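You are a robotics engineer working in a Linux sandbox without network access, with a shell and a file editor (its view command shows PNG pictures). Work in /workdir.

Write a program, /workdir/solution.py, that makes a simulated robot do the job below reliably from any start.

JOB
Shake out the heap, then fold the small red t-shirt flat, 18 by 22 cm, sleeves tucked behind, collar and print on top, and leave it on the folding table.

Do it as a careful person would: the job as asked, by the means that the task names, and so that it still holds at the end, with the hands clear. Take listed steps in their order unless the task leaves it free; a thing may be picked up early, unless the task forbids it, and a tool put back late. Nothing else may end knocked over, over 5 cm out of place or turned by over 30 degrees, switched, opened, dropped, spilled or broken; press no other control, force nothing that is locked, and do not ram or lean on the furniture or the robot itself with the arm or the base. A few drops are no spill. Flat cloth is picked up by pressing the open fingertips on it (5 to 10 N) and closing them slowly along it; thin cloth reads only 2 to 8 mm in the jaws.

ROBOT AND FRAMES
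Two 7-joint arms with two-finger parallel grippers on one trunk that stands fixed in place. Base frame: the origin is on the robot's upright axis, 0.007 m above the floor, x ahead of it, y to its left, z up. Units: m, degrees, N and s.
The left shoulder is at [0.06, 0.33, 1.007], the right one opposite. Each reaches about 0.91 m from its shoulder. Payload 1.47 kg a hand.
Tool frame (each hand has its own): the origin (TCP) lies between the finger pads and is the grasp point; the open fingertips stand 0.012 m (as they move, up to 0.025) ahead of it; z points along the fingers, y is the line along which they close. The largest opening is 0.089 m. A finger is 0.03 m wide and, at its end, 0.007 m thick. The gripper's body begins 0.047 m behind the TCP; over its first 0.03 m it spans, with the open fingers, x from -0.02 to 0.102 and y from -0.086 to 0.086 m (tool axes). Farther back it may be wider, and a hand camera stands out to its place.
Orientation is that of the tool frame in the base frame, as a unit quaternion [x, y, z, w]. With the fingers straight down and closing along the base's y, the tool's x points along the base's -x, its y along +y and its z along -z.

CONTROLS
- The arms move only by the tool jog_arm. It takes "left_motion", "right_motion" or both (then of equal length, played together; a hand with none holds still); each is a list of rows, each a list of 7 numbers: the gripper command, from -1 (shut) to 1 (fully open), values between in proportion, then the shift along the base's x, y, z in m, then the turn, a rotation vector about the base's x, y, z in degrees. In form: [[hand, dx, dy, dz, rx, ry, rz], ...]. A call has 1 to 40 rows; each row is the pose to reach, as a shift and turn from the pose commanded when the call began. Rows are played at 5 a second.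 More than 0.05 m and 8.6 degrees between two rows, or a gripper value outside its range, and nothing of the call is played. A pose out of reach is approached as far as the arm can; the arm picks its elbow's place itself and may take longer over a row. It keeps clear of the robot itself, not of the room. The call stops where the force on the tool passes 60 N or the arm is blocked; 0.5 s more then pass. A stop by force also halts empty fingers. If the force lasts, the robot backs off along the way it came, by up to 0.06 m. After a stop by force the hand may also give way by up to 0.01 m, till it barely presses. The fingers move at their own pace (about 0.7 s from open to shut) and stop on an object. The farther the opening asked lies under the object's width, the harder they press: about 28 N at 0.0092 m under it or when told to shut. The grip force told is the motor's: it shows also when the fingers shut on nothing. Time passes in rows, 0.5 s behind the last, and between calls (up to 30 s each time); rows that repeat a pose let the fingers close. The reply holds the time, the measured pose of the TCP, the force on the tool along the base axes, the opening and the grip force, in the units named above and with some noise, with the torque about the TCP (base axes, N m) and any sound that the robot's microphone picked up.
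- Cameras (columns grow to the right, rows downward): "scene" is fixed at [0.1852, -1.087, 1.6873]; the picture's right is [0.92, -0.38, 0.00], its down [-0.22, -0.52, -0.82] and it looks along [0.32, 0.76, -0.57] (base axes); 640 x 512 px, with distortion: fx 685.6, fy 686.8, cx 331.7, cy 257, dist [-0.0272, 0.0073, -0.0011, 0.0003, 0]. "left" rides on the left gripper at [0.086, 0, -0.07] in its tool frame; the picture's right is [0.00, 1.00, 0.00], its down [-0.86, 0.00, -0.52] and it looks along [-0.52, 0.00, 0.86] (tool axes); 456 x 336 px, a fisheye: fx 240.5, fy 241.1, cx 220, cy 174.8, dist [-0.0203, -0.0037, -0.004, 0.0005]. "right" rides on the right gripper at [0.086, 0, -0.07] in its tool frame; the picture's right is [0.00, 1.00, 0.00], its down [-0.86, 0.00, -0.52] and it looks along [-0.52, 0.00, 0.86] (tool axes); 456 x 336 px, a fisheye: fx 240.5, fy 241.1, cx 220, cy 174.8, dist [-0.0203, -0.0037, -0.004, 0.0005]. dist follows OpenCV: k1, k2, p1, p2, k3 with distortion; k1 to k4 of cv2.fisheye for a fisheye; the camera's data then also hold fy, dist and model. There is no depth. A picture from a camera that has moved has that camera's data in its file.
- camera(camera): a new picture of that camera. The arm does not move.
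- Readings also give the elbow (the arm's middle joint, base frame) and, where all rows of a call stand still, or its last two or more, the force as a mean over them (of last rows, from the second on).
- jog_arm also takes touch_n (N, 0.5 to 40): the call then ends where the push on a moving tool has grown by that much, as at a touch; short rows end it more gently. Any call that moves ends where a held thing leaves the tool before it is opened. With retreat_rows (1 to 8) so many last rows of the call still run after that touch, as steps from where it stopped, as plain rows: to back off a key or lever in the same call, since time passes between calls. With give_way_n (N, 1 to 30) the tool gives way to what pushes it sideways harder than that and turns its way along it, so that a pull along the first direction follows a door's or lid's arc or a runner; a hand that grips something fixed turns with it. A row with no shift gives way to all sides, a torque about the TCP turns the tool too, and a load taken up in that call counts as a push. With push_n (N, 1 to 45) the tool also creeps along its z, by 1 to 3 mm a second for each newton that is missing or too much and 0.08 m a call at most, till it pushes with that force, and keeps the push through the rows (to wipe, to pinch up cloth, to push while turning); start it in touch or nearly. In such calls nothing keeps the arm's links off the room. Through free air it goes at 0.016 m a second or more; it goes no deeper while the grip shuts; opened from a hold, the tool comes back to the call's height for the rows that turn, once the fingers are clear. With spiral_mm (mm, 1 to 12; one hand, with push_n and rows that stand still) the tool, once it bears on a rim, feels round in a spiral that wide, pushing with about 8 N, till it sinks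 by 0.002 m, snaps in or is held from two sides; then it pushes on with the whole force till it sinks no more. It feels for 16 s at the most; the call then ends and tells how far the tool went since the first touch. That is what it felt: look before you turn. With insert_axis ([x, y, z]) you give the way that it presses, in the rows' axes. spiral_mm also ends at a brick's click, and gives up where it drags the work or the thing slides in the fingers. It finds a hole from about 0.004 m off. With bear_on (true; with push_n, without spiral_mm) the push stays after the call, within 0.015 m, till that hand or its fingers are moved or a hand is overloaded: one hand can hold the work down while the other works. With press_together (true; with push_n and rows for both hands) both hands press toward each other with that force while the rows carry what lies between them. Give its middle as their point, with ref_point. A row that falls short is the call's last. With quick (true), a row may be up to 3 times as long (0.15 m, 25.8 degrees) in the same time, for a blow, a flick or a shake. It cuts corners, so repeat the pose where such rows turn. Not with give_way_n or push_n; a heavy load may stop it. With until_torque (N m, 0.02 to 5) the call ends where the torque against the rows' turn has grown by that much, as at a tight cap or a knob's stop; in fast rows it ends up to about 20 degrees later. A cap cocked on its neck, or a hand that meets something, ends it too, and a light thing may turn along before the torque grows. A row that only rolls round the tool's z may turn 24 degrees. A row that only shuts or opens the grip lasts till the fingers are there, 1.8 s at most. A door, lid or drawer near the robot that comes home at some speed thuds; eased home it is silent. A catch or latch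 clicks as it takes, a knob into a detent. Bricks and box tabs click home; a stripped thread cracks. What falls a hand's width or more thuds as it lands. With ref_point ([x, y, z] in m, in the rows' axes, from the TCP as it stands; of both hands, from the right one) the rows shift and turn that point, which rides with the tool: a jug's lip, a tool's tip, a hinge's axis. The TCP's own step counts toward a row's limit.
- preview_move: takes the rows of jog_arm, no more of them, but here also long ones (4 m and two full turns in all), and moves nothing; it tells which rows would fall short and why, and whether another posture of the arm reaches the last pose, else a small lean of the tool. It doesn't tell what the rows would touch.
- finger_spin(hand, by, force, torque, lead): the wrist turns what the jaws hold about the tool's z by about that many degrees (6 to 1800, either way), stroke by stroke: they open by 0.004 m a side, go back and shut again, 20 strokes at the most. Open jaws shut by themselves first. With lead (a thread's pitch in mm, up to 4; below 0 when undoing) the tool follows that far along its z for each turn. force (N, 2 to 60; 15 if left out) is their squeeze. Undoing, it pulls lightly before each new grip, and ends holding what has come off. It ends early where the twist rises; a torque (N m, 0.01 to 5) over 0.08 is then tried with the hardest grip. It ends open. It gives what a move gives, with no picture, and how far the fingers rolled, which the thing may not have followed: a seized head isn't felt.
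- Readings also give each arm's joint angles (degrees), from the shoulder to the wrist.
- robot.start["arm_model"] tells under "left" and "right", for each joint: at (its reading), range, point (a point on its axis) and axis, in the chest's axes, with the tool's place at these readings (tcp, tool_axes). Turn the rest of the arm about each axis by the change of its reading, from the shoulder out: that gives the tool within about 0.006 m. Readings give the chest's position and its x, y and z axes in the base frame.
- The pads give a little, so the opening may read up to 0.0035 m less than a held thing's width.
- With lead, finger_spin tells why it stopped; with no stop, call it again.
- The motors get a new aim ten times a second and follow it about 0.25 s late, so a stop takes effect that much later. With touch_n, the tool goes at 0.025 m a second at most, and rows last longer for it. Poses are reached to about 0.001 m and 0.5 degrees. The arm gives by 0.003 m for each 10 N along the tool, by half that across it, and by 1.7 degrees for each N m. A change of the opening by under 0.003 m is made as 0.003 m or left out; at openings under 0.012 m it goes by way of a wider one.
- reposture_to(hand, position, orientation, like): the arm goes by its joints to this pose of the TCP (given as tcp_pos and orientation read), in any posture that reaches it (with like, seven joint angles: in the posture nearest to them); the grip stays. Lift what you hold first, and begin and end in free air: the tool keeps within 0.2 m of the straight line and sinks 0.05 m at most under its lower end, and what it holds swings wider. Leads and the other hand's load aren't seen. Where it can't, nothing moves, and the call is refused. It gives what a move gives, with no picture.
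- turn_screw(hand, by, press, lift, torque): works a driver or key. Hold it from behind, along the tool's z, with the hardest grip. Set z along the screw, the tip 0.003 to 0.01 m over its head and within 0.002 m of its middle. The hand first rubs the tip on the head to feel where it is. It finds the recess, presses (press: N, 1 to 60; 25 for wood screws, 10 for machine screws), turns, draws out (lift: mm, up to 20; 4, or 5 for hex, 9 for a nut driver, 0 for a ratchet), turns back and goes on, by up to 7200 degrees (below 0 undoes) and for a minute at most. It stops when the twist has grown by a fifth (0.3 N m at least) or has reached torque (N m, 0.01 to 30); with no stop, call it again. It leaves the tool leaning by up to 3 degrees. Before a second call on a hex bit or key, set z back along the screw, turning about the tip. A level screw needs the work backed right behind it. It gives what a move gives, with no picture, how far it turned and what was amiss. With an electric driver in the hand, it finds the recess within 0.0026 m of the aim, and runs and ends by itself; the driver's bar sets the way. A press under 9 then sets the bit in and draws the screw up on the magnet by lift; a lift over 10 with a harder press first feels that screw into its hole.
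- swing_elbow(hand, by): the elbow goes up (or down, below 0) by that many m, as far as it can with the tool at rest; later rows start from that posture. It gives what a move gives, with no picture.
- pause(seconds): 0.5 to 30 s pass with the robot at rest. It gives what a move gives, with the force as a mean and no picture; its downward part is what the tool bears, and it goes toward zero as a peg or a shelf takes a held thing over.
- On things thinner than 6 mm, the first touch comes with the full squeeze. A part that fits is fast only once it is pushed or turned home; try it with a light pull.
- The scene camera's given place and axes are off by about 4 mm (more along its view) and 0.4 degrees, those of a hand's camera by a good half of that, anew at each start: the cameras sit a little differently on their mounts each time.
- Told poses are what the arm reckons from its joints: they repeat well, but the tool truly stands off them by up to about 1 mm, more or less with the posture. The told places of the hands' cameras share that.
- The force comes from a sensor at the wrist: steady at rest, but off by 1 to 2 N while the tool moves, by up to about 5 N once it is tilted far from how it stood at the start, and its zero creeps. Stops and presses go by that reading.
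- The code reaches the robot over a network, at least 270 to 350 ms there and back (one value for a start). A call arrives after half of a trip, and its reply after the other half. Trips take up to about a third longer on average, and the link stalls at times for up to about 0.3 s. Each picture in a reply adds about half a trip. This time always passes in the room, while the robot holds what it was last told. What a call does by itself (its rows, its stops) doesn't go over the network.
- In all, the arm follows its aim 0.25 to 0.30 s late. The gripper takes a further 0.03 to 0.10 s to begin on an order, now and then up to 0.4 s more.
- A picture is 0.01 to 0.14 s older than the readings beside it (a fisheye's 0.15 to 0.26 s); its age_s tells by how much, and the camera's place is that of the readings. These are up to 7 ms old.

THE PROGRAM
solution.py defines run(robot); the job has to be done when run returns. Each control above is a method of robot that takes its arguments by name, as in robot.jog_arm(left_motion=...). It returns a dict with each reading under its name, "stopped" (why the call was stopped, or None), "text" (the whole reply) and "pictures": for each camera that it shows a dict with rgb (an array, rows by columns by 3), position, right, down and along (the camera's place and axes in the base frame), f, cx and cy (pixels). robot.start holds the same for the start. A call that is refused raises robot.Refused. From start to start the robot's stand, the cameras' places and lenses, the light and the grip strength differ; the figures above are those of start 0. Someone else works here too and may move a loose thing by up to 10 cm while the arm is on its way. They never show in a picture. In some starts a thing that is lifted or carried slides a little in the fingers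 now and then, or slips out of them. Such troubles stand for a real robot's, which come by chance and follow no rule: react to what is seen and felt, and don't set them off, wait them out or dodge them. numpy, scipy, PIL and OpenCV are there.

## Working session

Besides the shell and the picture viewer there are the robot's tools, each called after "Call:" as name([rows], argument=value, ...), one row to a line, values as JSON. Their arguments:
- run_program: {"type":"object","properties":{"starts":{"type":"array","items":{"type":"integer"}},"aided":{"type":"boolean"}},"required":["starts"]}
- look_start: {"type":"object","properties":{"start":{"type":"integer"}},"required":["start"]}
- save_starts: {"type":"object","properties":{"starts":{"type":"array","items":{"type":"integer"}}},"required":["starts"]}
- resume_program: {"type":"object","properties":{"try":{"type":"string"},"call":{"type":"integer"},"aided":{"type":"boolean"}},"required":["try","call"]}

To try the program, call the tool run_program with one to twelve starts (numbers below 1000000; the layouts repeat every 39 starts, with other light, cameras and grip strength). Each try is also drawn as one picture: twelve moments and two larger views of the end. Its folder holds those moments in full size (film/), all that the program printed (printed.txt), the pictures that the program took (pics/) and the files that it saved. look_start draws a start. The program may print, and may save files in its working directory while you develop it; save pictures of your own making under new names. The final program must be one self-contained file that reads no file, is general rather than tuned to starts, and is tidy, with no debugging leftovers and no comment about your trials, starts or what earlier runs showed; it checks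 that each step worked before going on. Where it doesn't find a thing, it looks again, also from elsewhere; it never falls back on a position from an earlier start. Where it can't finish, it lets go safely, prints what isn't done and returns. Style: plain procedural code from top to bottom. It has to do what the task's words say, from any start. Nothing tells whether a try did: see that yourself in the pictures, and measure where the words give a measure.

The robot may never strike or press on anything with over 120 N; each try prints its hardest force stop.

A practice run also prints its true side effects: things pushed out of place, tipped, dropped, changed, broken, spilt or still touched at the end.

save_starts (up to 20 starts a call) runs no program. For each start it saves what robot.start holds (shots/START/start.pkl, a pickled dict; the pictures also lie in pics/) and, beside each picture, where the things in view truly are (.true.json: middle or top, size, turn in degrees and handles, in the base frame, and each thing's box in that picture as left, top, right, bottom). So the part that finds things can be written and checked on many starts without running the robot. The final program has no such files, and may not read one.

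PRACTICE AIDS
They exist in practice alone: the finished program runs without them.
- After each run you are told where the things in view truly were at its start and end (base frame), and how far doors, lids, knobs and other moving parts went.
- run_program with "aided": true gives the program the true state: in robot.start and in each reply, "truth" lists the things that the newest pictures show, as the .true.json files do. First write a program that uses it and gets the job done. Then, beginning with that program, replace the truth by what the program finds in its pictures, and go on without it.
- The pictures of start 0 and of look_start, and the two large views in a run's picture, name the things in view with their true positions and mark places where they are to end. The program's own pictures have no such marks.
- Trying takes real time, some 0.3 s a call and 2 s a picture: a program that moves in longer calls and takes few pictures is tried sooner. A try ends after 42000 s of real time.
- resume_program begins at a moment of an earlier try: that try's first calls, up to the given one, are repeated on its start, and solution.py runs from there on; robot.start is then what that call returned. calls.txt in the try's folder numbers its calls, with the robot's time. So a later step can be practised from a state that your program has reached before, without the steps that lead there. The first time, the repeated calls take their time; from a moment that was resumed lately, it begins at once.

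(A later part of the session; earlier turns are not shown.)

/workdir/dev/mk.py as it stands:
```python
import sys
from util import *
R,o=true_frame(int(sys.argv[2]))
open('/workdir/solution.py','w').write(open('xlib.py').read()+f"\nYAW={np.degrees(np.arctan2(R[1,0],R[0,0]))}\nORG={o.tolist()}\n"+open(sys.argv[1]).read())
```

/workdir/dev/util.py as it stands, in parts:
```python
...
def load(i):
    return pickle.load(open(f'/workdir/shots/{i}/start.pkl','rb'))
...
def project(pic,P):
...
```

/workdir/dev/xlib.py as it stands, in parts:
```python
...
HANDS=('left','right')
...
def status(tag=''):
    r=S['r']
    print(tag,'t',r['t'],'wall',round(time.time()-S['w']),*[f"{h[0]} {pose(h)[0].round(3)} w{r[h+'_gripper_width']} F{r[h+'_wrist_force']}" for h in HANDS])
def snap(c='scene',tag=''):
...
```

Call:
run_program(starts=[0], aided=true)

```text
start 0: the program ran to its end; ended at 26 s after 16 calls; force stops 0; side effects: none; picture: runs/004_start0/film.png
truly, at the start (base frame, m): small red t-shirt middle [0.578, -0.111, 0.872], its own corners (two of the hem, then the upper outer ends) [[0.639, -0.105, 0.848], [0.558, -0.133, 0.883], [0.514, 0.0, 0.847], [0.651, -0.165, 0.847]], the middle of its top edge [0.537, -0.113, 0.855], 21% lying open; towel warmer door middle [0.726, 0.303, 1.045], turned to 0.0 degrees (shut 0.0, open 110.0); towel warmer switch middle [0.725, 0.154, 0.88], turned to -7.0 degrees (shut -7.0, open 7.0)
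truly, at the end (base frame, m): small red t-shirt middle [0.587, -0.137, 0.872], its own corners (two of the hem, then the upper outer ends) [[0.642, -0.104, 0.848], [0.574, -0.124, 0.889], [0.502, -0.15, 0.883], [0.645, -0.166, 0.847]], the middle of its top edge [0.55, -0.062, 0.85], 20% lying open; guest towel middle [0.206, 0.51, 1.098], its own corners [[0.051, 0.501, 0.925], [0.359, 0.498, 0.928], [0.359, 0.521, 0.958], [0.059, 0.521, 0.96]], 5% lying open; towel warmer switch middle [0.725, 0.154, 0.88], turned to -7.0 degrees (shut -7.0, open 7.0); towel warmer door middle [0.726, 0.303, 1.045], turned to 0.0 degrees (shut 0.0, open 110.0); towel warmer plug middle [1.033, -0.02, 1.046], turned -91.0 degrees
truly, parts that move: towel warmer door turns from 0 (shut) to 110 (open) degrees: 0 at the start, 0 to 0 on the way, 0 at the end; towel warmer switch turns from -7 (shut) to 7 (open) degrees: -7 at the start, -7 to -7 on the way, -7 at the end
9  0.097  0.028] w0.044 F[-0.7, -0.2, 2.4]
pinched t 13.4 wall 79 l [-0.279  0.34   0.29 ] w0.0889 F[-0.2, 0.4, 0.3] r [-0.108  0.096  0.028] w0.0035 F[-0.7, -1.0, 6.8]
  short right 0.278 t: 16.5
left_tcp_pos: [0.3579, 0.2292, 1.1356]
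left_orientation: [0.004, 1.0, -0.001, -0.001]
left_wrist_force: [-0.4, 0.6, 0.1]
left_torque: [-0.09, -0.05, 0.0]
left_gripper_width: 0.0889
left_grip_force: 0.1
left_joint angles: [33.1, -30.3, -9.9, 116.8, -4.8, 93.2, -156.3]
left_elbow: [-0.022, 0.3
lifted t 16.5 wall 106 l [-0.279  0.34   0.29 ] w0.0889 F[-0.4, 0.6, 0.1] r [-0.052 -0.008  0.345] w0.0035 F[0.0, -0.1, -0.6]
  snap 3  {'centre': [-0.024, -0.013, 0.114], 'top_z': 1.191, 'own_corners': [[0.007, 0.01, 0.002], [-0.036, -0.012, 0.136], [-0.064, -0.005, 0.318], [0.015, -0.05, 0.001]], 'lies_open': 0.12, 'neck': [-0.086, 0.042, 0.116]}
  short right 0.276 t: 18.9
left_tcp_pos: [0.358, 0.2293, 1.1356]
left_orientation: [0.004, 1.0, -0.001, -0.001]
left_wrist_force: [-0.5, 0.5, 0.2]
left_torque: [-0.08, -0.06, 0.0]
left_gripper_width: 0.0889
left_grip_force: 0.1
left_joint angles: [33.1, -30.3, -9.9, 116.7, -4.8, 93.2, -156.3]
left_elbow: [-0.022, 0.39
shaken t 18.9 wall 127 l [-0.279  0.34   0.29 ] w0.0889 F[-0.5, 0.5, 0.2] r [-0.053 -0.009  0.347] w0.0035 F[0.1, 0.0, -0.7]
  snap 5  {'centre': [-0.024, -0.013, 0.116], 'top_z': 1.193, 'own_corners': [[0.007, 0.01, 0.002], [-0.036, -0.012, 0.138], [-0.065, -0.006, 0.321], [0.014, -0.05, 0.001]], 'lies_open': 0.12, 'neck': [-0.088, 0.042, 0.118]}
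  short right 0.407 t: 20.7
left_tcp_pos: [0.358, 0.2292, 1.1356]
left_orientation: [0.004, 1.0, -0.001, -0.001]
left_wrist_force: [-0.2, 0.5, 0.1]
left_torque: [-0.08, -0.03, 0.0]
left_gripper_width: 0.0889
left_grip_force: 0.0
left_joint angles: [33.1, -30.3, -9.9, 116.7, -4.8, 93.2, -156.3]
left_elbow: [-0.022, 0.39
  short right 0.112 t: 25.4
left_tcp_pos: [0.358, 0.2291, 1.1355]
left_orientation: [0.004, 1.0, -0.001, -0.001]
left_wrist_force: [-0.4, 0.4, 0.2]
left_torque: [-0.06, -0.06, 0.01]
left_gripper_width: 0.0889
left_grip_force: 0.0
left_joint angles: [33.1, -30.3, -9.9, 116.7, -4.8, 93.2, -156.3]
left_elbow: [-0.022, 0.3
laid t 25.4 wall 165 l [-0.279  0.34   0.289] w0.0889 F[-0.4, 0.4, 0.2] r [-0.042  0.082  0.286] w0.0827 F[-0.1, 0.0, 0.0]
  snap 6  {'centre': [-0.045, -0.023, 0.026], 'top_z': 0.92, 'own_corners': [[0.009, 0.011, 0.002], [-0.059, -0.01, 0.043], [-0.13, -0.037, 0.037], [0.013, -0.051, 0.001]], 'lies_open': 0.2, 'neck': [-0.083, 0.051, 0.004]}
```

```bash
cd /workdir; ls runs/004_start0 runs/004_start0/*/; head -40 runs/004_start0/printed.txt; cat runs/004_start0/calls.txt | cut -c1-300
```

```text
runs/004_start0:
calls.txt
film
film.png
pics
printed.txt
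s001_scene.pkl
s002_right.pkl
s003_scene.pkl
s004_right.pkl
s005_scene.pkl
s006_scene.pkl
s007_right.pkl
solution.py

runs/004_start0/film/:
00_0s.png
01_0s.png
02_0s.png
03_7s.png
04_13s.png
05_17s.png
06_17s.png
07_19s.png
08_25s.png
09_26s.png
10_26s.png
11_26s.png

runs/004_start0/pics/:
000_left.json
000_left.png
000_right.json
000_right.png
000_scene.json
000_scene.png
001_scene.json
001_scene.png
003_right.json
003_right.png
011_scene.json
011_scene.png
012_right.json
012_right.png
014_scene.json
014_scene.png
018_scene.json
018_scene.png
019_right.json
019_right.png
  snap 1  {'centre': [-0.055, 0.003, 0.026], 'top_z': 0.931, 'own_corners': [[0.006, 0.01, 0.002], [-0.074, -0.019, 0.037], [-0.12, 0.113, 0.001], [0.019, -0.05, 0.001]], 'lies_open': 0.21, 'neck': [-0.096, 0.0, 0.009]}
  stopped: stopped in row 6 (left hand): the arm was blocked; the commanded pose is now the measured one
t: 2.2
left_tcp_pos: [0.3597, 0.2306, 1.1366]
left_orientation: [0.003, 1.0, -0.002, 0.001]
left_wrist_force: [0.7, 0.0, -0.1]
left_torque: [-0.01, 0.07, 0.01]
left_gripper_width: 0.0889
left_grip_force: 0.0
left_joint angles: [33.0, -30.3, -10.0, 116.6, -4.9, 93.2, -156.4]
left_elbow: [-0.022, 0.3942, 1.2861]
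right_tcp_pos: [0.4849, -0.1388, 1.122]
right_orientation: [0.004, 1.0, -0.003, -0.003]
right_wrist_force: [0.1, 0.1, -2.2]
right_torque: [-0.04, -0.01, 0.02]
right_gripper_width: 0.0583
right_grip_force: 0.1
right_joint angles: [60.3, -1.4, -35.3, 92.6, -0.9, 88.9, -154.6]
right_elbow: [0.1039, -0.314, 1.3012]
left joints allow a turn about the tool's z of: [100.0, -360.0]
right joints allow a turn about the tool's z of: [330.0, -20.0]
the left forearm leant on something, up to 35 N
chest position: [0.0006, -0.0002, 1.0069]
chest axes: [[1.0, 0.0004, -0.0005], [-0.0004, 1.0, 0.0003], [0.0005, -0.0003, 1.0]]
hardest press of base, trunk or arm so far: 32 N
stops so far: 1
stopped in row 6 (left hand): the arm was blocked; the commanded pose is now the measured one ['stopped', 'text', 't', 'left_tcp_pos', 'left_orientation', 'left_wrist_force', 'left_torque', 'left_gripper_width', 'left_grip_force', 'left_joint angles', 'left_elbow', 'right_tcp_pos', 'right_orientation', 'right_wrist_force', 'right_torque', 'right_gripper_width', 'right_grip_force', 'right_joint angles', 'right_elbow', "left joints allow a turn about the tool's z of", "right joints allow a turn about the tool's z of", 'the left forearm leant on something, up to 35 N', 'chest position', 'chest axes', 'hardest press of base, trunk or arm so far', 'stops so far', 'stopped in row 6 (left hand)', 'truth', 'pictures'] []
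  stopped: stopped in row 3 (right hand): the force on the tool changed by as much as was asked; the commanded pose now lies on the row's line, as far along as the tool got
touch t 8.8 wall 31 l [-0.279  0.34   0.29 ] w0.0889 F[-0.2, 0.6, 0.4] r [-0.109  0.097  0.028] w0.044 F[-0.7, -0.2, 2.4]
pinched t 13.4 wall 79 l [-0.279  0.34   0.29 ] w0.0889 F[-0.2, 0.4, 0.3] r [-0.108  0.096  0.028] w0.0035 F[-0.7, -1.0, 6.8]
  short right 0.278 t: 16.5
left_tcp_pos: [0.3579, 0.2292, 1.1356]
left_orientation: [0.004, 1.0, -0.001, -0.001]
left_wrist_force: [-0.4, 0.6, 0.1]
left_torque: [-0.09, -0.05, 0.0]
left_gripper_width: 0.0889
left_grip_force: 0.1
left_joint angles: [33.1, -30.3, -9.9, 116.8, -4.8, 93.2, -156.3]
left_elbow: [-0.022, 0.3
lifted t 16.5 wall 106 l [-0.279  0.34   0.29 ] w0.0889 F[-0.4, 0.6, 0.1] r [-0.052 -0.008  0.345] w0.0035 F[0.0, -0.1, -0.6]
1 0.2 s camera
2 2.2 s jog_arm
3 2.5 s camera
4 4.7 s jog_arm
5 6.9 s jog_arm
6 8.8 s jog_arm
7 13.4 s jog_arm
8 16.5 s jog_arm
9 16.8 s camera
10 17.2 s camera
11 18.9 s jog_arm
12 19.2 s camera
13 20.7 s jog_arm
14 25.4 s jog_arm
15 25.7 s camera
16 26.1 s camera
```

View /workdir/runs/004_start0/film.png

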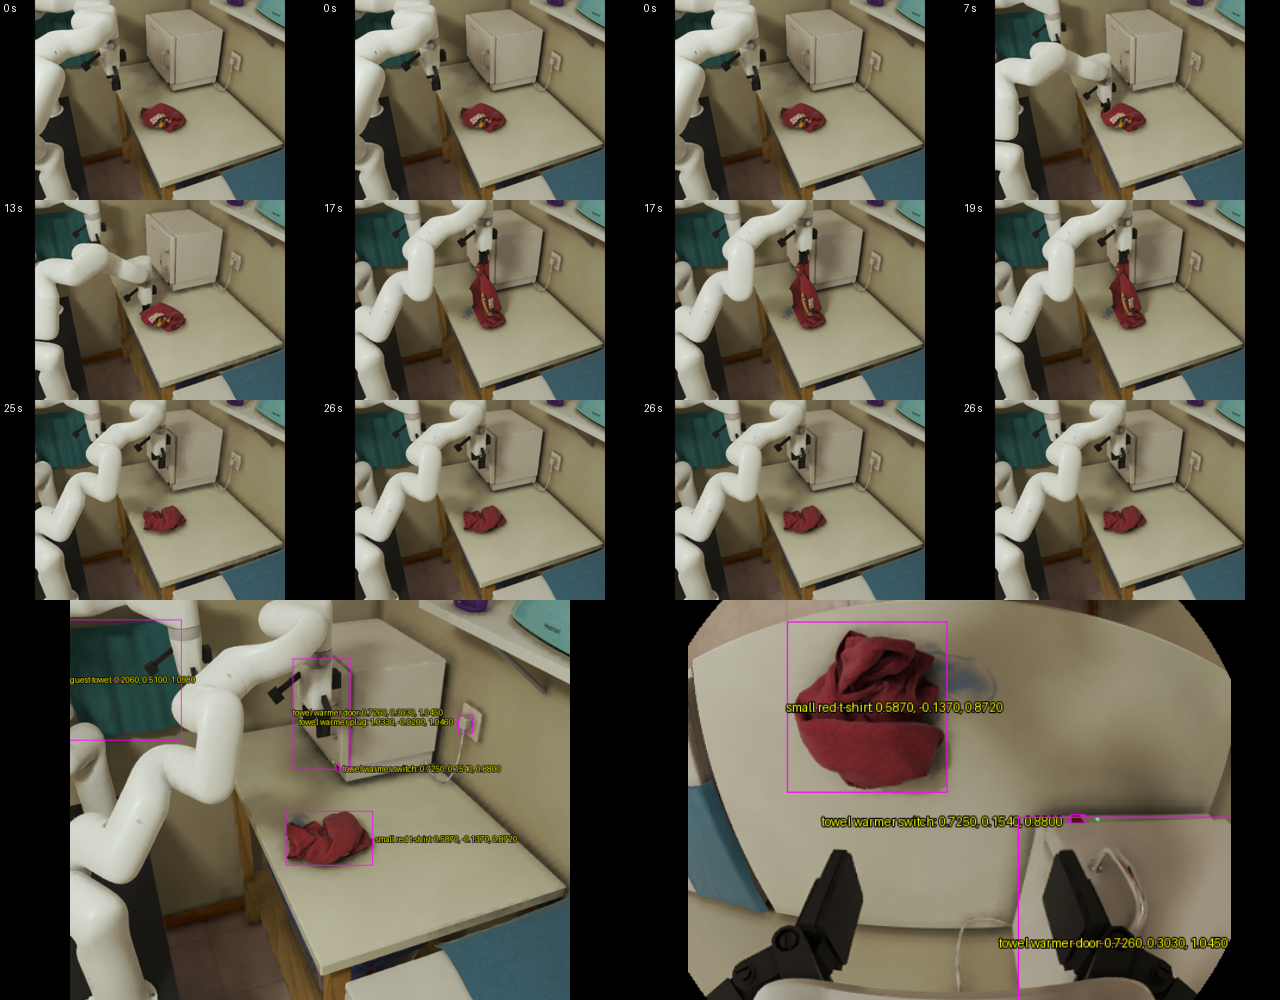

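```bash
cd /workdir/dev; cat > kin.py <<'EOF'
import numpy as np
from scipy.spatial.transform import Rotation as Rot
def rotm(a,t):
    K=np.array([[0,-a[2],a[1]],[a[2],0,-a[0]],[-a[1],a[0],0]])
    return np.eye(3)+np.sin(t)*K+(1-np.cos(t))*K@K
def fk(m,q):
    R=np.eye(3);t=np.array([0,0,1.007]);P=[];A=[]
    for i in range(7):
        p=np.array(m['point'][i]);a=np.array(m['axis'][i]);a/=np.linalg.norm(a)
        P.append(R@p+t);A.append(R@a)
        Q=rotm(a,np.radians(q[i]-m['at'][i])); t=t+R@(p-Q@p); R=R@Q
    return R@np.array(m['tcp'])+t,R@np.array(m['tool_axes']).T,np.array(P),np.array(A)
def track(m,q,p1,M1,n=40):
    q=np.array(q,float);p0,M0,_,_=fk(m,q);rv=Rot.from_matrix(M1@M0.T).as_rotvec()
    for s in np.arange(1,n+1)/n:
        p=p0+s*(p1-p0);M=Rot.from_rotvec(rv*s).as_matrix()@M0
        for _ in range(3):
            a,B,P,A=fk(m,q);J=np.vstack([np.cross(A,a-P).T,A.T]);e=np.r_[p-a,Rot.from_matrix(M@B.T).as_rotvec()]
            q+=np.degrees(J.T@np.linalg.solve(J@J.T+1e-4*np.eye(6),e))
    return q
if __name__=='__main__':
    from util import *
    s=load(0);np.set_printoptions(precision=3,suppress=True)
    for h in ['left','right']:
        m=s['arm_model'][h];q=m['at']
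        print(*fk(m,np.zeros(7)),sep='\n')
        for f in ['s002_right','s003_scene','s006_scene']:
            r=pickle.load(open(f'/workdir/runs/004_start0/{f}.pkl','rb'))['r']
            q2=track(m,q,np.array(r[h+'_tcp_pos']),Rot.from_quat(r[h+'_orientation']).as_matrix())
            q=r[h+'_joint angles'];F=fk(m,q);print(h,q2.round(1),q,F[0]-r[h+'_tcp_pos'],np.linalg.norm(F[2][4]-F[2][0]))
EOF
python3 kin.py
```

```text
[-0.041  0.33   1.889]
[[-1.  0. -0.]
 [-0. -1. -0.]
 [-0. -0.  1.]]
[[ 0.06   0.33   1.007]
 [ 0.06   0.33   1.007]
 [ 0.06   0.33   1.3  ]
 [ 0.112  0.33   1.3  ]
 [ 0.035  0.33   1.643]
 [ 0.035  0.33   1.643]
 [-0.041  0.33   1.74 ]]
[[ 0.  0. -1.]
 [-0.  1.  0.]
 [ 0. -0. -1.]
 [-0.  1. -0.]
 [ 0. -0. -1.]
 [-0.  1.  0.]
 [ 0.  0. -1.]]
left [  33.   -30.2  -10.   116.5   -4.9   93.1 -156.3] [33.0, -30.3, -10.0, 116.6, -4.9, 93.2, -156.4] [-0.001  0.    -0.   ] 0.4454903471393231
left [  33.1  -30.2   -9.8  116.6   -4.8   93.3 -156.2] [33.1, -30.3, -9.9, 116.8, -4.8, 93.2, -156.3] [-0.     0.    -0.001] 0.4446721202092479
left [  33.1  -30.2   -9.8  116.7   -4.8   93.3 -156.2] [33.1, -30.3, -9.9, 116.7, -4.8, 93.2, -156.3] [0. 0. 0.] 0.4450813780573308
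[-0.041 -0.33   1.889]
[[-1.  0. -0.]
 [-0. -1. -0.]
 [-0. -0.  1.]]
[[ 0.06  -0.33   1.007]
 [ 0.06  -0.33   1.007]
 [ 0.06  -0.33   1.3  ]
 [ 0.112 -0.33   1.3  ]
 [ 0.035 -0.33   1.643]
 [ 0.035 -0.33   1.643]
 [-0.041 -0.33   1.74 ]]
[[ 0.  0.  1.]
 [ 0.  1.  0.]
 [ 0. -0.  1.]
 [ 0.  1.  0.]
 [-0.  0.  1.]
 [ 0.  1.  0.]
 [-0. -0.  1.]]
right [  61.    -1.2  -36.2   92.5   -0.9   89.  -154.7] [60.3, -1.4, -35.3, 92.6, -0.9, 88.9, -154.6] [-0.001  0.001  0.   ] 0.5333775819501263
right [  32.    37.9  -34.3   26.8   23.1  118.3 -163.9] [28.3, 39.9, -27.4, 21.4, 19.9, 120.3, -162.1] [ 0.    -0.     0.001] 0.6488018685326014
right [  34.4   47.7  -26.9   19.1   21.7  114.3 -154.2] [33.1, 45.9, -17.0, 21.7, 13.2, 112.6, -152.8] [ 0.    -0.     0.001] 0.6488221210032464
```

```bash
cd /workdir/dev; cat > t4.py <<'EOF'
from util import *
from kin import *
def balls(m,q,side):
    p,M,P,A=fk(m,q);S,E,W=P[0],P[3],P[4]
    u=(P[2]-S); f=A[4]*side*-1
    out=[(S,.06),(S+.06*A[1],.05),(S-.06*A[1],.03),(S+.4*u,.055),(S+.7*u,.055),(E,.055),(E+.065*A[3],.05),(E-.065*A[3],.03),(W-.27*f,.05),(W-.18*f,.045),(W-.09*f,.045),(W,.045),(W+.05*A[5],.04),(W-.05*A[5],.02)]
    for x,y,z,r in [(0,0,-.25,.045),(0,0,-.18,.045),(0,0,-.11,.06),(0,.05,-.06,.035),(0,-.05,-.06,.035),(.095,0,-.08,.025)]:
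        out.append((p+M@[x,y,z],r))
    return out
ims=[]
for i in [23,14,5,'s003_scene',33,16]:
    s=load(i if isinstance(i,int) else 0);pic=s['pictures']['scene'];r=s
    if not isinstance(i,int):
        d=pickle.load(open(f'/workdir/runs/004_start0/{i}.pkl','rb'));pic=d['pic'];r=d['r']
    im=pic['rgb'][:,:,::-1].copy()
    for h,side in (('left',1),('right',-1)):
        for k,(c,rad) in enumerate(balls(s['arm_model'][h],r[h+'_joint angles'],side)):
            uv=project(pic,c);cv2.circle(im,tuple(int(x) for x in uv),int(rad*pic['f']/((c-pic['position'])@pic['along'])),(0,0,255) if k in(1,6,12) else (0,200,0) if side>0 else (255,0,0),1)
    ims.append(im)
cv2.imwrite('/workdir/pics/a.png',np.vstack([np.hstack(ims[:3]),np.hstack(ims[3:])]))
EOF
python3 t4.py
```

```text
(no output)
```

View /workdir/pics/a.png

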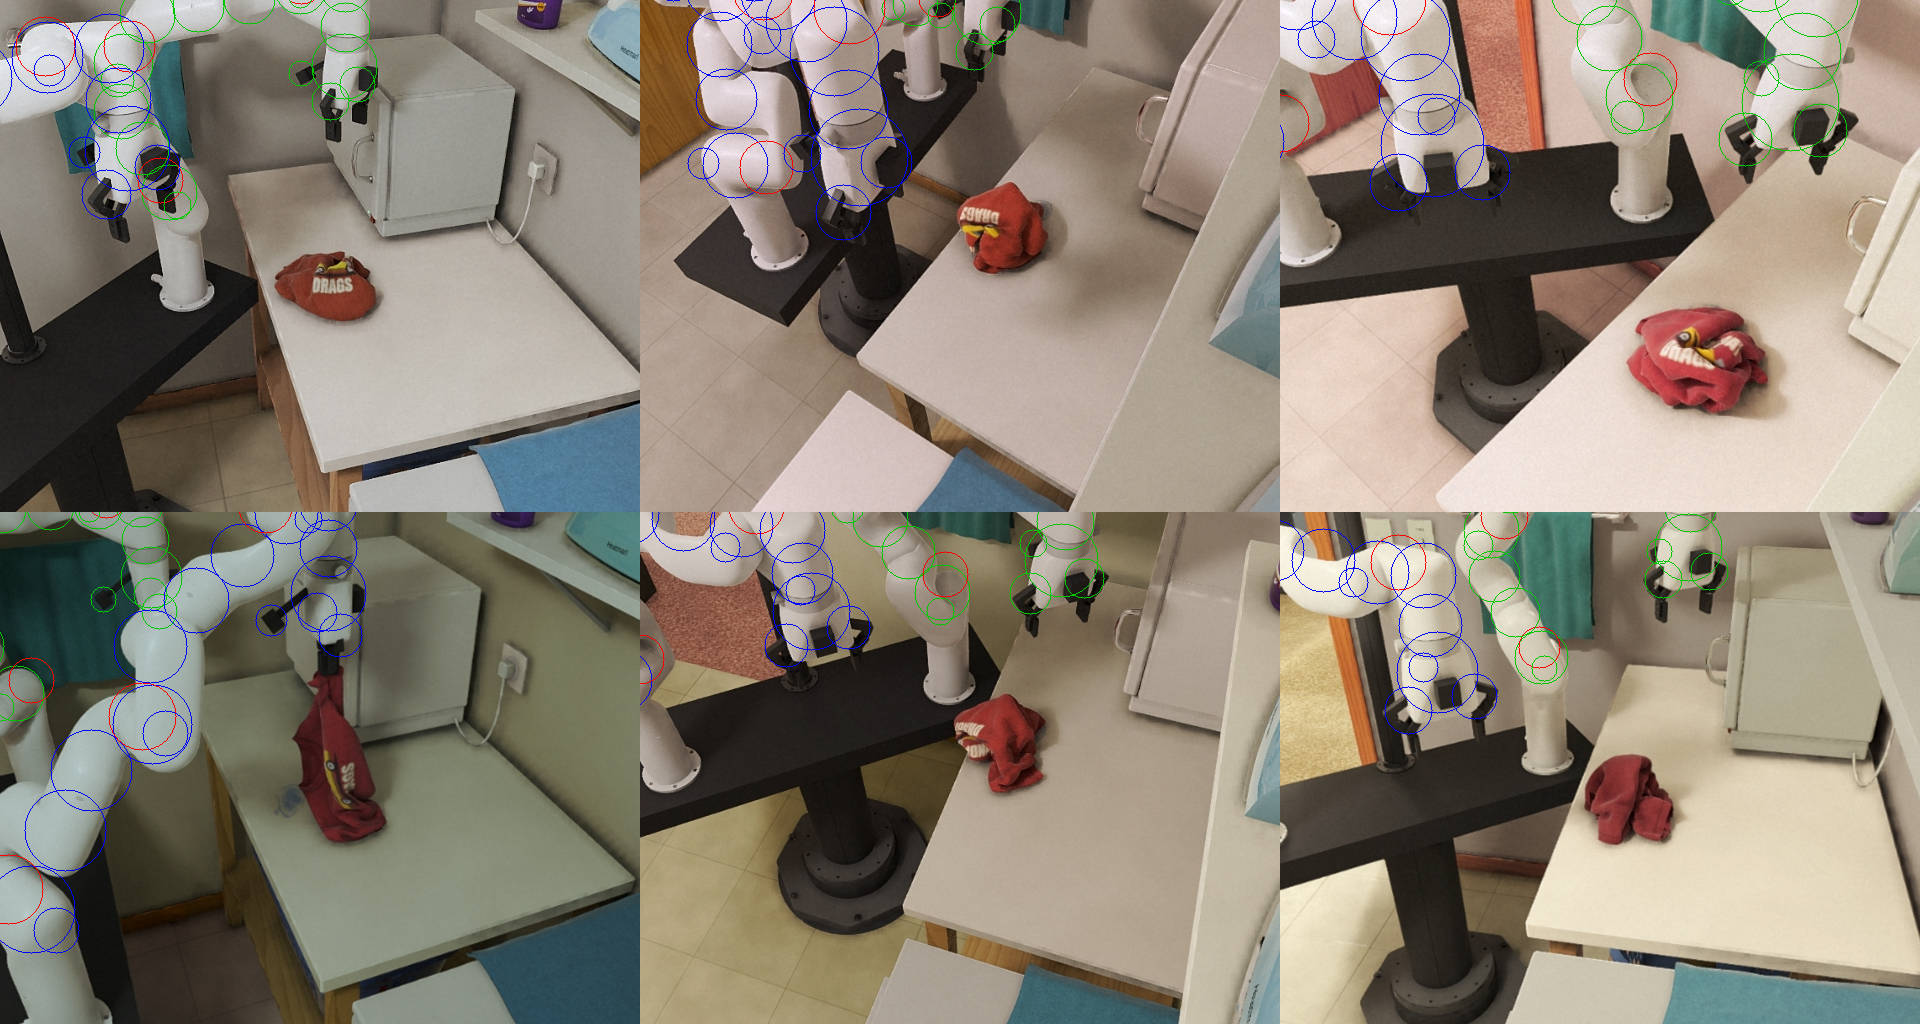

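Call:
run_program(starts=[1,3,7], aided=true)

```text
start 1: the program ran to its end; ended at 29 s after 13 calls; force stops 0; side effects: race tee is still touched; picture: runs/005_start1/film.png
truly, at the start (base frame, m): folding table top [0.613, -0.14, 0.846], turned -93.0 degrees; small red t-shirt middle [0.521, -0.137, 0.873], its own corners (two of the hem, then the upper outer ends) [[0.468, -0.227, 0.848], [0.521, -0.184, 0.866], [0.536, -0.261, 0.847], [0.451, -0.052, 0.847]], the middle of its top edge [0.584, -0.145, 0.856], 22% lying open; towel warmer door middle [0.723, 0.274, 1.045], turned to 0.0 degrees (shut 0.0, open 110.0); towel warmer switch middle [0.715, 0.125, 0.88], turned to -7.0 degrees (shut -7.0, open 7.0); guest towel middle [0.211, 0.502, 1.098], its own corners [[0.056, 0.499, 0.925], [0.363, 0.484, 0.928], [0.364, 0.507, 0.958], [0.065, 0.519, 0.959]], 5% lying open
truly, at the end (base frame, m): folding table top [0.613, -0.14, 0.846], turned -93.0 degrees; small red t-shirt middle [0.602, -0.175, 1.321], its own corners (two of the hem, then the upper outer ends) [[0.508, -0.195, 1.244], [0.576, -0.179, 1.332], [0.63, -0.231, 1.254], [0.554, -0.137, 1.142]], the middle of its top edge [0.69, -0.184, 1.283], 14% lying open; guest towel middle [0.211, 0.502, 1.098], its own corners [[0.056, 0.499, 0.925], [0.363, 0.484, 0.928], [0.364, 0.507, 0.958], [0.065, 0.519, 0.959]], 5% lying open
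truly, parts that move: towel warmer door turns from 0 (shut) to 110 (open) degrees: 0 at the start, 0 to 0 on the way, 0 at the end; towel warmer switch turns from -7 (shut) to 7 (open) degrees: -7 at the start, -7 to -7 on the way, -7 at the end
every row is in reach
home t 5.3 wall 3 l [-0.301  0.209  0.33 ] w0.0888 F[ 0.1 -0.1 -0.2] r [-0.283 -0.069  0.331] w0.0888 F[-0.3 -0.4  0.1]
  snap 1  {'top_z': 0.928, 'own_corners': [[-0.14, -0.094, 0.002], [-0.09, -0.049, 0.02], [-0.071, -0.125, 0.001], [-0.166, 0.079, 0.001]], 'lies_open': 0.22, 'neck': [-0.029, -0.007, 0.01]}
touch t 10.4 wall 30 l [-0.301  0.209  0.33 ] w0.0888 F[ 0.1 -0.1 -0.2] r [-0.091 -0.001  0.041] w0.0444 F[-0.5 -0.1  3.2]
pinched t 18.8 wall 178 l [-0.301  0.209  0.33 ] w0.0888 F[ 0.2 -0.2 -0.1] r [-0.091 -0.002  0.039] w0.0088 F[-0.7 -1.8  7.1]
lifted t 22.4 wall 213 l [-0.301  0.209  0.33 ] w0.0888 F[-0.   0.3 -0.3] r [-0.04  -0.05   0.555] w0.008 F[-0.3 -0.1 -2. ]
  snap 2  {'top_z': 1.428, 'own_corners': [[-0.093, -0.071, 0.393], [-0.033, -0.039, 0.481], [0.027, -0.086, 0.402], [-0.058, 0.002, 0.292]], 'lies_open': 0.13, 'neck': [0.084, -0.039, 0.436]}
  short right 0.002 [ 62.   9. -59.  50.  14.  87.  -6.] [28.7, 4.7, -15.2, 51.1, 2.4, 85.5, -1.2]
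shaken t 27.8 wall 260 l [-0.301  0.209  0.33 ] w0.0888 F[ 0.2  0.  -0.2] r [-0.042 -0.05   0.562] w0.008 F[-1.  -0.8 -1. ]
  snap 3  {'top_z': 1.433, 'own_corners': [[-0.101, -0.061, 0.398], [-0.034, -0.041, 0.486], [0.021, -0.09, 0.408], [-0.058, 0.002, 0.296]], 'lies_open': 0.14, 'neck': [0.08, -0.042, 0.438]}

start 3: the program ran to its end; ended at 25 s after 13 calls; force stops 0; side effects: race tee is still touched; picture: runs/005_start3/film.png
truly, at the start (base frame, m): folding table top [0.485, 0.448, 0.845], turned -38.0 degrees; small red t-shirt middle [0.386, 0.377, 0.871], its own corners (two of the hem, then the upper outer ends) [[0.416, 0.43, 0.847], [0.407, 0.395, 0.874], [0.332, 0.463, 0.846], [0.476, 0.427, 0.846]], the middle of its top edge [0.364, 0.355, 0.852], 22% lying open; towel warmer switch middle [0.328, 0.684, 0.879], turned to -7.0 degrees (shut -7.0, open 7.0); towel warmer door middle [0.21, 0.776, 1.044], turned to 0.0 degrees (shut 0.0, open 110.0); towel warmer plug middle [0.653, 0.822, 1.045], turned -38.0 degrees; towel warmer cord middle [0.615, 0.815, 0.907]
truly, at the end (base frame, m): folding table top [0.485, 0.448, 0.845], turned -38.0 degrees; small red t-shirt middle [0.518, 0.386, 1.282], its own corners (two of the hem, then the upper outer ends) [[0.562, 0.421, 1.33], [0.549, 0.399, 1.368], [0.424, 0.45, 1.147], [0.569, 0.431, 1.234]], the middle of its top edge [0.555, 0.368, 1.151], 13% lying open
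truly, parts that move: towel warmer switch turns from -7 (shut) to 7 (open) degrees: -7 at the start, -7 to -7 on the way, -7 at the end; towel warmer door turns from 0 (shut) to 110 (open) degrees: 0 at the start, 0 to 0 on the way, 0 at the end
every row is in reach
home t 6.0 wall 4 l [-0.302 -0.033  0.33 ] w0.0888 F[ 0.2  0.  -0.1] r [-0.615 -0.294  0.33 ] w0.0888 F[ 0.   0.3 -0.2]
  snap 1  {'top_z': 0.938, 'own_corners': [[-0.057, 0.043, 0.002], [-0.09, 0.029, 0.029], [-0.082, 0.13, 0.001], [-0.022, -0.006, 0.001]], 'lies_open': 0.22, 'neck': [-0.148, 0.038, 0.007]}
touch t 11.1 wall 31 l [-0.116  0.034  0.038] w0.0444 F[ 0.1 -0.1  3. ] r [-0.615 -0.294  0.33 ] w0.0888 F[ 0.3  0.3 -0.1]
pinched t 14.0 wall 74 l [-0.116  0.033  0.038] w0.0085 F[0.8 1.5 7.1] r [-0.615 -0.294  0.33 ] w0.0888 F[ 0.   0.3 -0.1]
lifted t 17.7 wall 130 l [-0.042 -0.049  0.556] w0.0078 F[-0.2  0.1 -0.4] r [-0.615 -0.294  0.33 ] w0.0888 F[0.2 0.4 0. ]
  snap 2  {'top_z': 1.426, 'own_corners': [[0.026, -0.076, 0.483], [-0.001, -0.08, 0.52], [-0.035, 0.049, 0.298], [0.039, -0.074, 0.387]], 'lies_open': 0.13, 'neck': [-0.026, -0.108, 0.303]}
shaken t 23.0 wall 196 l [-0.039 -0.049  0.56 ] w0.0081 F[-0.2  0.2 -0.4] r [-0.615 -0.294  0.33 ] w0.0888 F[-0.2  0.5 -0.4]
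  snap 3  {'top_z': 1.429, 'own_corners': [[0.027, -0.077, 0.485], [0.001, -0.081, 0.523], [-0.037, 0.051, 0.303], [0.04, -0.078, 0.389]], 'lies_open': 0.13, 'neck': [-0.019, -0.105, 0.306]}

start 7: the program ran to its end; ended at 26 s after 13 calls; force stops 0; side effects: race tee is still touched; picture: runs/005_start7/film.png
truly, at the start (base frame, m): folding table top [0.439, -0.487, 0.859], turned -129.0 degrees; small red t-shirt middle [0.354, -0.385, 0.889], its own corners (two of the hem, then the upper outer ends) [[0.425, -0.422, 0.86], [0.356, -0.397, 0.86], [0.31, -0.337, 0.86], [0.343, -0.482, 0.86]], the middle of its top edge [0.265, -0.35, 0.855], 19% lying open; guest towel middle [0.492, 0.269, 1.11], its own corners [[0.365, 0.358, 0.938], [0.605, 0.164, 0.94], [0.618, 0.182, 0.971], [0.384, 0.369, 0.972]], 5% lying open
truly, at the end (base frame, m): folding table top [0.439, -0.487, 0.859], turned -129.0 degrees; small red t-shirt middle [0.392, -0.51, 1.328], its own corners (two of the hem, then the upper outer ends) [[0.439, -0.518, 1.171], [0.391, -0.516, 1.368], [0.383, -0.478, 1.316], [0.382, -0.541, 1.169]], the middle of its top edge [0.322, -0.478, 1.299], 12% lying open; guest towel middle [0.492, 0.269, 1.11], its own corners [[0.365, 0.358, 0.938], [0.605, 0.164, 0.94], [0.618, 0.182, 0.971], [0.384, 0.369, 0.972]], 5% lying open
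truly, parts that move: towel warmer switch turns from -7 (shut) to 7 (open) degrees: -7 at the start, -7 to -7 on the way, -7 at the end
every row is in reach
home t 5.7 wall 3 l [-0.513  0.448  0.329] w0.0887 F[0.4 0.3 0.3] r [-0.244  0.144  0.33 ] w0.0887 F[-0.1  0.2 -0.1]
  snap 1  {'top_z': 0.963, 'own_corners': [[-0.052, 0.042, 0.001], [-0.121, 0.018, 0.001], [-0.195, 0.035, 0.001], [-0.078, -0.057, 0.001]], 'lies_open': 0.19, 'neck': [-0.221, -0.003, -0.004]}
touch t 10.4 wall 30 l [-0.513  0.448  0.329] w0.0887 F[0.5 0.  0.4] r [-0.13   0.026  0.038] w0.0444 F[0.3 0.3 3.3]
pinched t 14.9 wall 94 l [-0.513  0.448  0.329] w0.0887 F[ 0.5 -0.3  0.3] r [-0.129  0.026  0.035] w0.01 F[ 0.4 -0.6  7. ]
lifted t 18.3 wall 160 l [-0.513  0.448  0.329] w0.0887 F[ 0.1  0.3 -0.3] r [-0.042 -0.051  0.556] w0.0088 F[ 1.4  0.1 -0.6]
  snap 2  {'top_z': 1.423, 'own_corners': [[0.018, -0.019, 0.314], [-0.021, -0.054, 0.505], [-0.05, -0.027, 0.454], [-0.009, -0.084, 0.308]], 'lies_open': 0.12, 'neck': [-0.096, -0.065, 0.436]}
shaken t 23.9 wall 226 l [-0.513  0.448  0.329] w0.0887 F[ 0.7  0.1 -0.5] r [-0.039 -0.05   0.561] w0.0088 F[ 1.3  0.3 -0.7]
  snap 3  {'top_z': 1.427, 'own_corners': [[0.02, -0.025, 0.312], [-0.019, -0.053, 0.509], [-0.049, -0.028, 0.457], [-0.01, -0.08, 0.31]], 'lies_open': 0.12, 'neck': [-0.097, -0.066, 0.44]}
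```

```bash
cat /tmp/load.txt | cut -c1-5 | tr '\n' ' '; ls /workdir/runs
```

```text
0.01  0.00  0.00  0.00  0.00  0.00  0.00  0.00  0.00  0.00  0.00  0.00  002_start1
004_start0
005_start1
005_start3
005_start7
```

```bash
cd /workdir/dev; cat > mont.py <<'EOF'
"""mont.py cols width files... -> pics/a.png"""
import sys
from util import *
def tile(ims,cols,w,out='/workdir/pics/a.png',labels=None):
    h=int(w*ims[0].shape[0]/ims[0].shape[1]); ims=[cv2.resize(i,(w,h),interpolation=cv2.INTER_AREA if i.shape[1]>w else cv2.INTER_CUBIC) for i in ims]
    if labels:
        for i,l in zip(ims,labels):
            cv2.putText(i,l,(3,14),0,0.45,(0,0,0),3);cv2.putText(i,l,(3,14),0,0.45,(0,255,255),1)
    while len(ims)%cols: ims.append(np.zeros_like(ims[0]))
    cv2.imwrite(out,np.vstack([np.hstack(ims[k:k+cols]) for k in range(0,len(ims),cols)]))
def rd(f): return np.ascontiguousarray(pickle.load(open(f,'rb'))['pic']['rgb'][:,:,::-1]) if f.endswith('pkl') else cv2.imread(f)
if __name__=='__main__':
    fs=sys.argv[3:]; tile([rd(f) for f in fs],int(sys.argv[1]),int(sys.argv[2]),labels=[f.split('start')[-1] for f in fs])
EOF
python3 mont.py 4 480 ../runs/005_start{1,3,7}/s00[2-5]*
```

```text
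(no output)
```

View /workdir/pics/a.png

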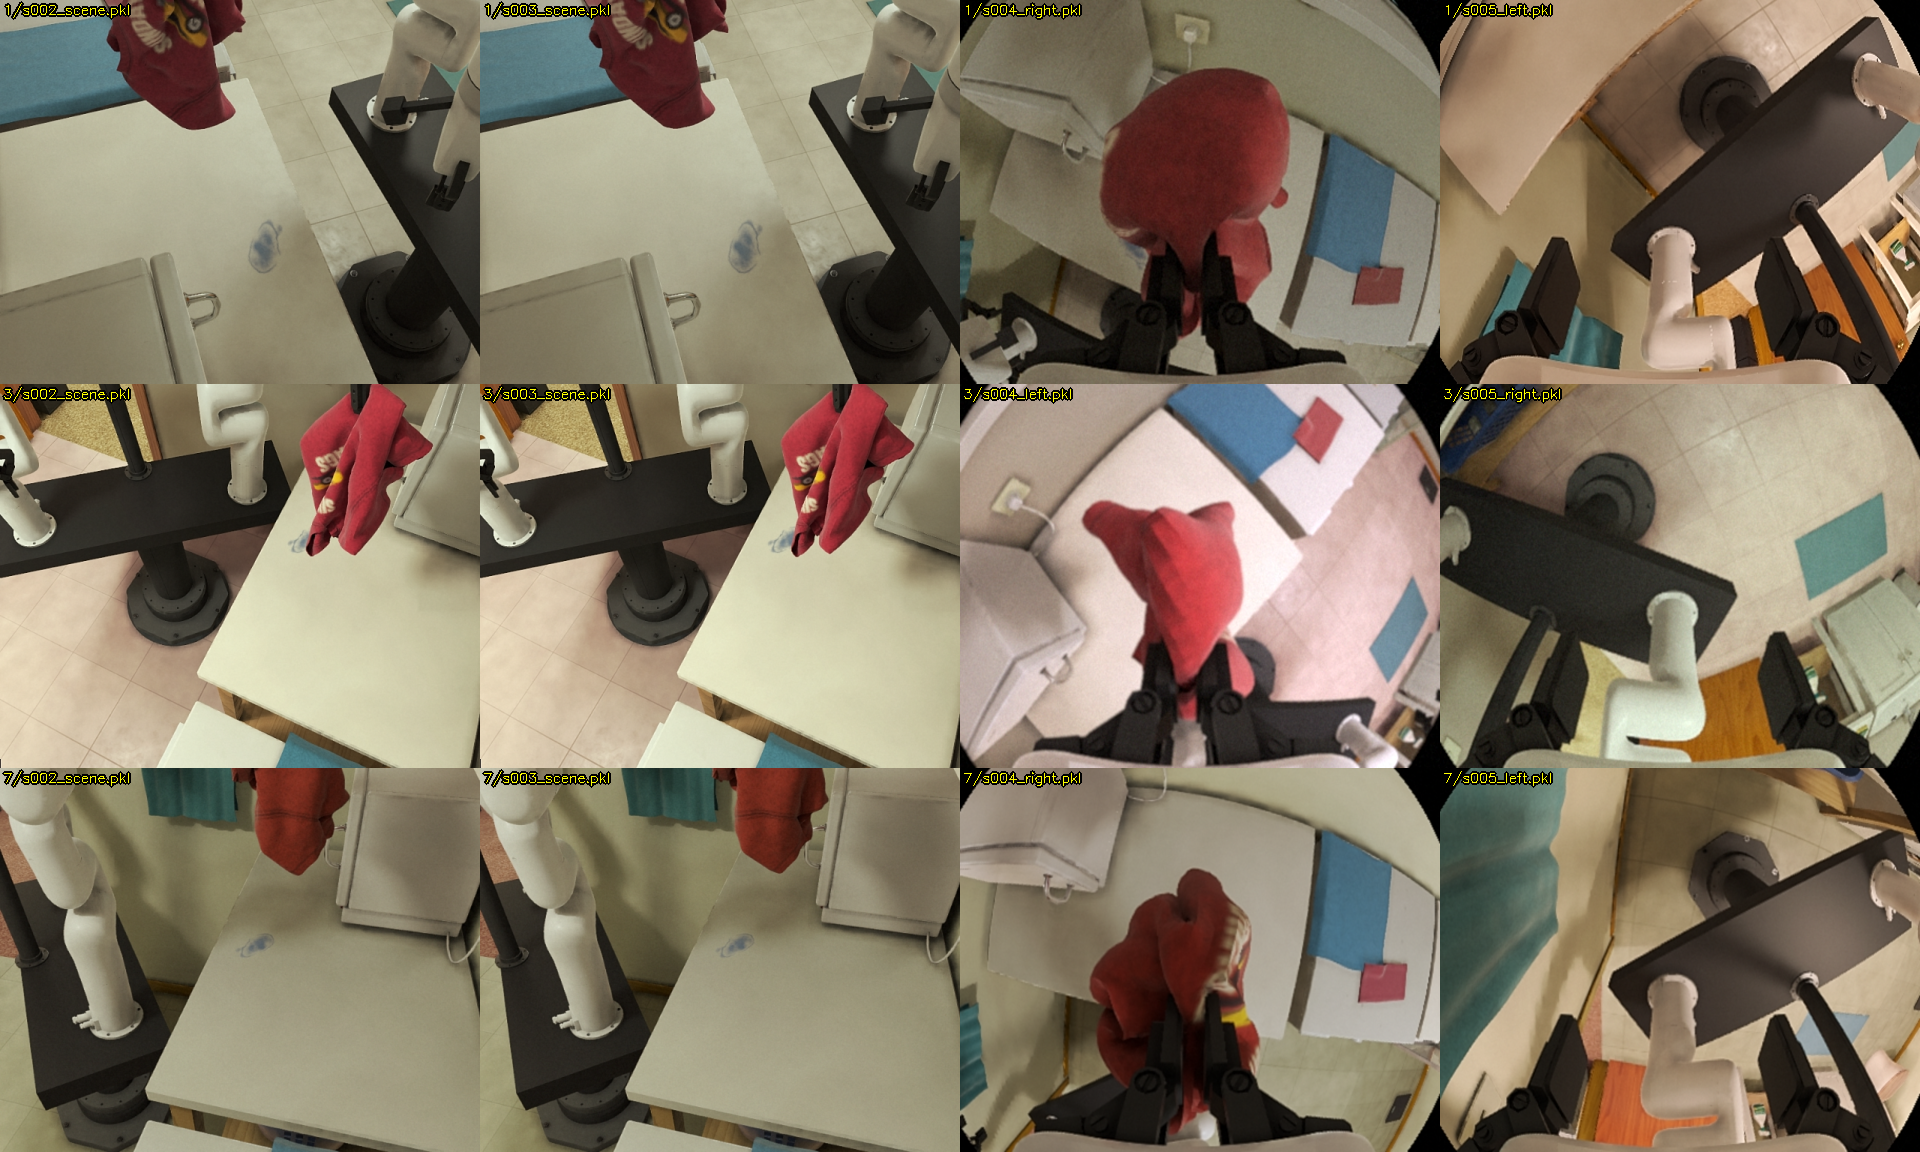

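```bash
cd /workdir/dev; cat > e3.py <<'EOF'
def run(robot):
    pickstart(robot)
    gohome0()
    snap()
    T=rig['truth']; c=T['centre'][:2]
    tips=sorted(T['own_corners'][2:,:2],key=lambda p:-p[1])
    pts={h:p+0.012*unit(c-p) for h,p in zip(HANDS,tips)}
    xpinch(pts,g=-0.1)
    def two(x,z,w,n=1): return {h:(np.array([x,-0.07+SIDE[h]*w/2,z]),radial(h,[x,-0.07+SIDE[h]*w/2],20),None,n) for h in HANDS}
    def seq(*a): return {h:[k[h] for k in a] for h in HANDS}
    go({h:[(at(pts[h],0.12),None,None)] for h in HANDS})
    go(seq(two(-0.1,0.40,0.36)))
    status('lifted'); snap()
    go(seq(two(-0.1,0.40,0.56)),touch_n=3,step=0.02)
    status('taut'); snap()
    w=tcp_of('left')[1]-tcp_of('right')[1]-0.02
    go(seq(two(0.11,0.42,w),two(0.11,0.36,w),two(-0.17,0.05,w),two(-0.17,0.035,w)))
    status('laid'); snap()
    go({h:[(None,None,0.0,2),(tcp_of(h)+[-0.03,0,0.1],None,None),home(h)] for h in HANDS})
    p=np.array([-0.05,-0.07,0.33])
    go({'right':[(p,fingers_down(0,35),1)]})
    snap(); snap('right'); status('end')
EOF
python3 mk.py e3.py 1 19 0 && python3 fake.py 1 19 0| grep -v snap
```

```text
=== start 1
touch t 11.8 wall 0 l [-0.158  0.071  0.029] w0.04005 F[0. 0. 0.] r [-0.073 -0.113  0.029] w0.04005 F[0. 0. 0.]
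pinched t 14.2 wall 0 l [-0.158  0.071  0.029] w0.003 F[0. 0. 0.] r [-0.073 -0.113  0.029] w0.003 F[0. 0. 0.]
lifted t 17.8 wall 0 l [-0.1   0.11  0.4 ] w0.003 F[0. 0. 0.] r [-0.1  -0.25  0.4 ] w0.003 F[0. 0. 0.]
taut t 19.9 wall 0 l [-0.1   0.21  0.4 ] w0.003 F[0. 0. 0.] r [-0.1  -0.35  0.4 ] w0.003 F[0. 0. 0.]
FAIL ('left', 'room', array([0.082, 0.2  , 0.329])) [33, 329, 261] go(seq(two(0.11,0.42,w),two(0.11,0.36,w),two(-0.17,0.05,w),two(-0.17,0.035,w)))
=== start 19
FAIL ('left', 'room', array([-0.03489229,  0.19305764,  0.2       ])) [33, 320, 300, 261] go({h:[(at(p,z0+0.08),radial(h,p),g),(at(p,0.045),radial(h,p),g)] for h,p in pts.items()})
=== start 0
FAIL ('arms', array([ 0.00923214, -0.0432233 ,  0.2       ])) [33, 320, 300, 261] go({h:[(at(p,z0+0.08),radial(h,p),g),(at(p,0.045),radial(h,p),g)] for h,p in pts.items()})
```

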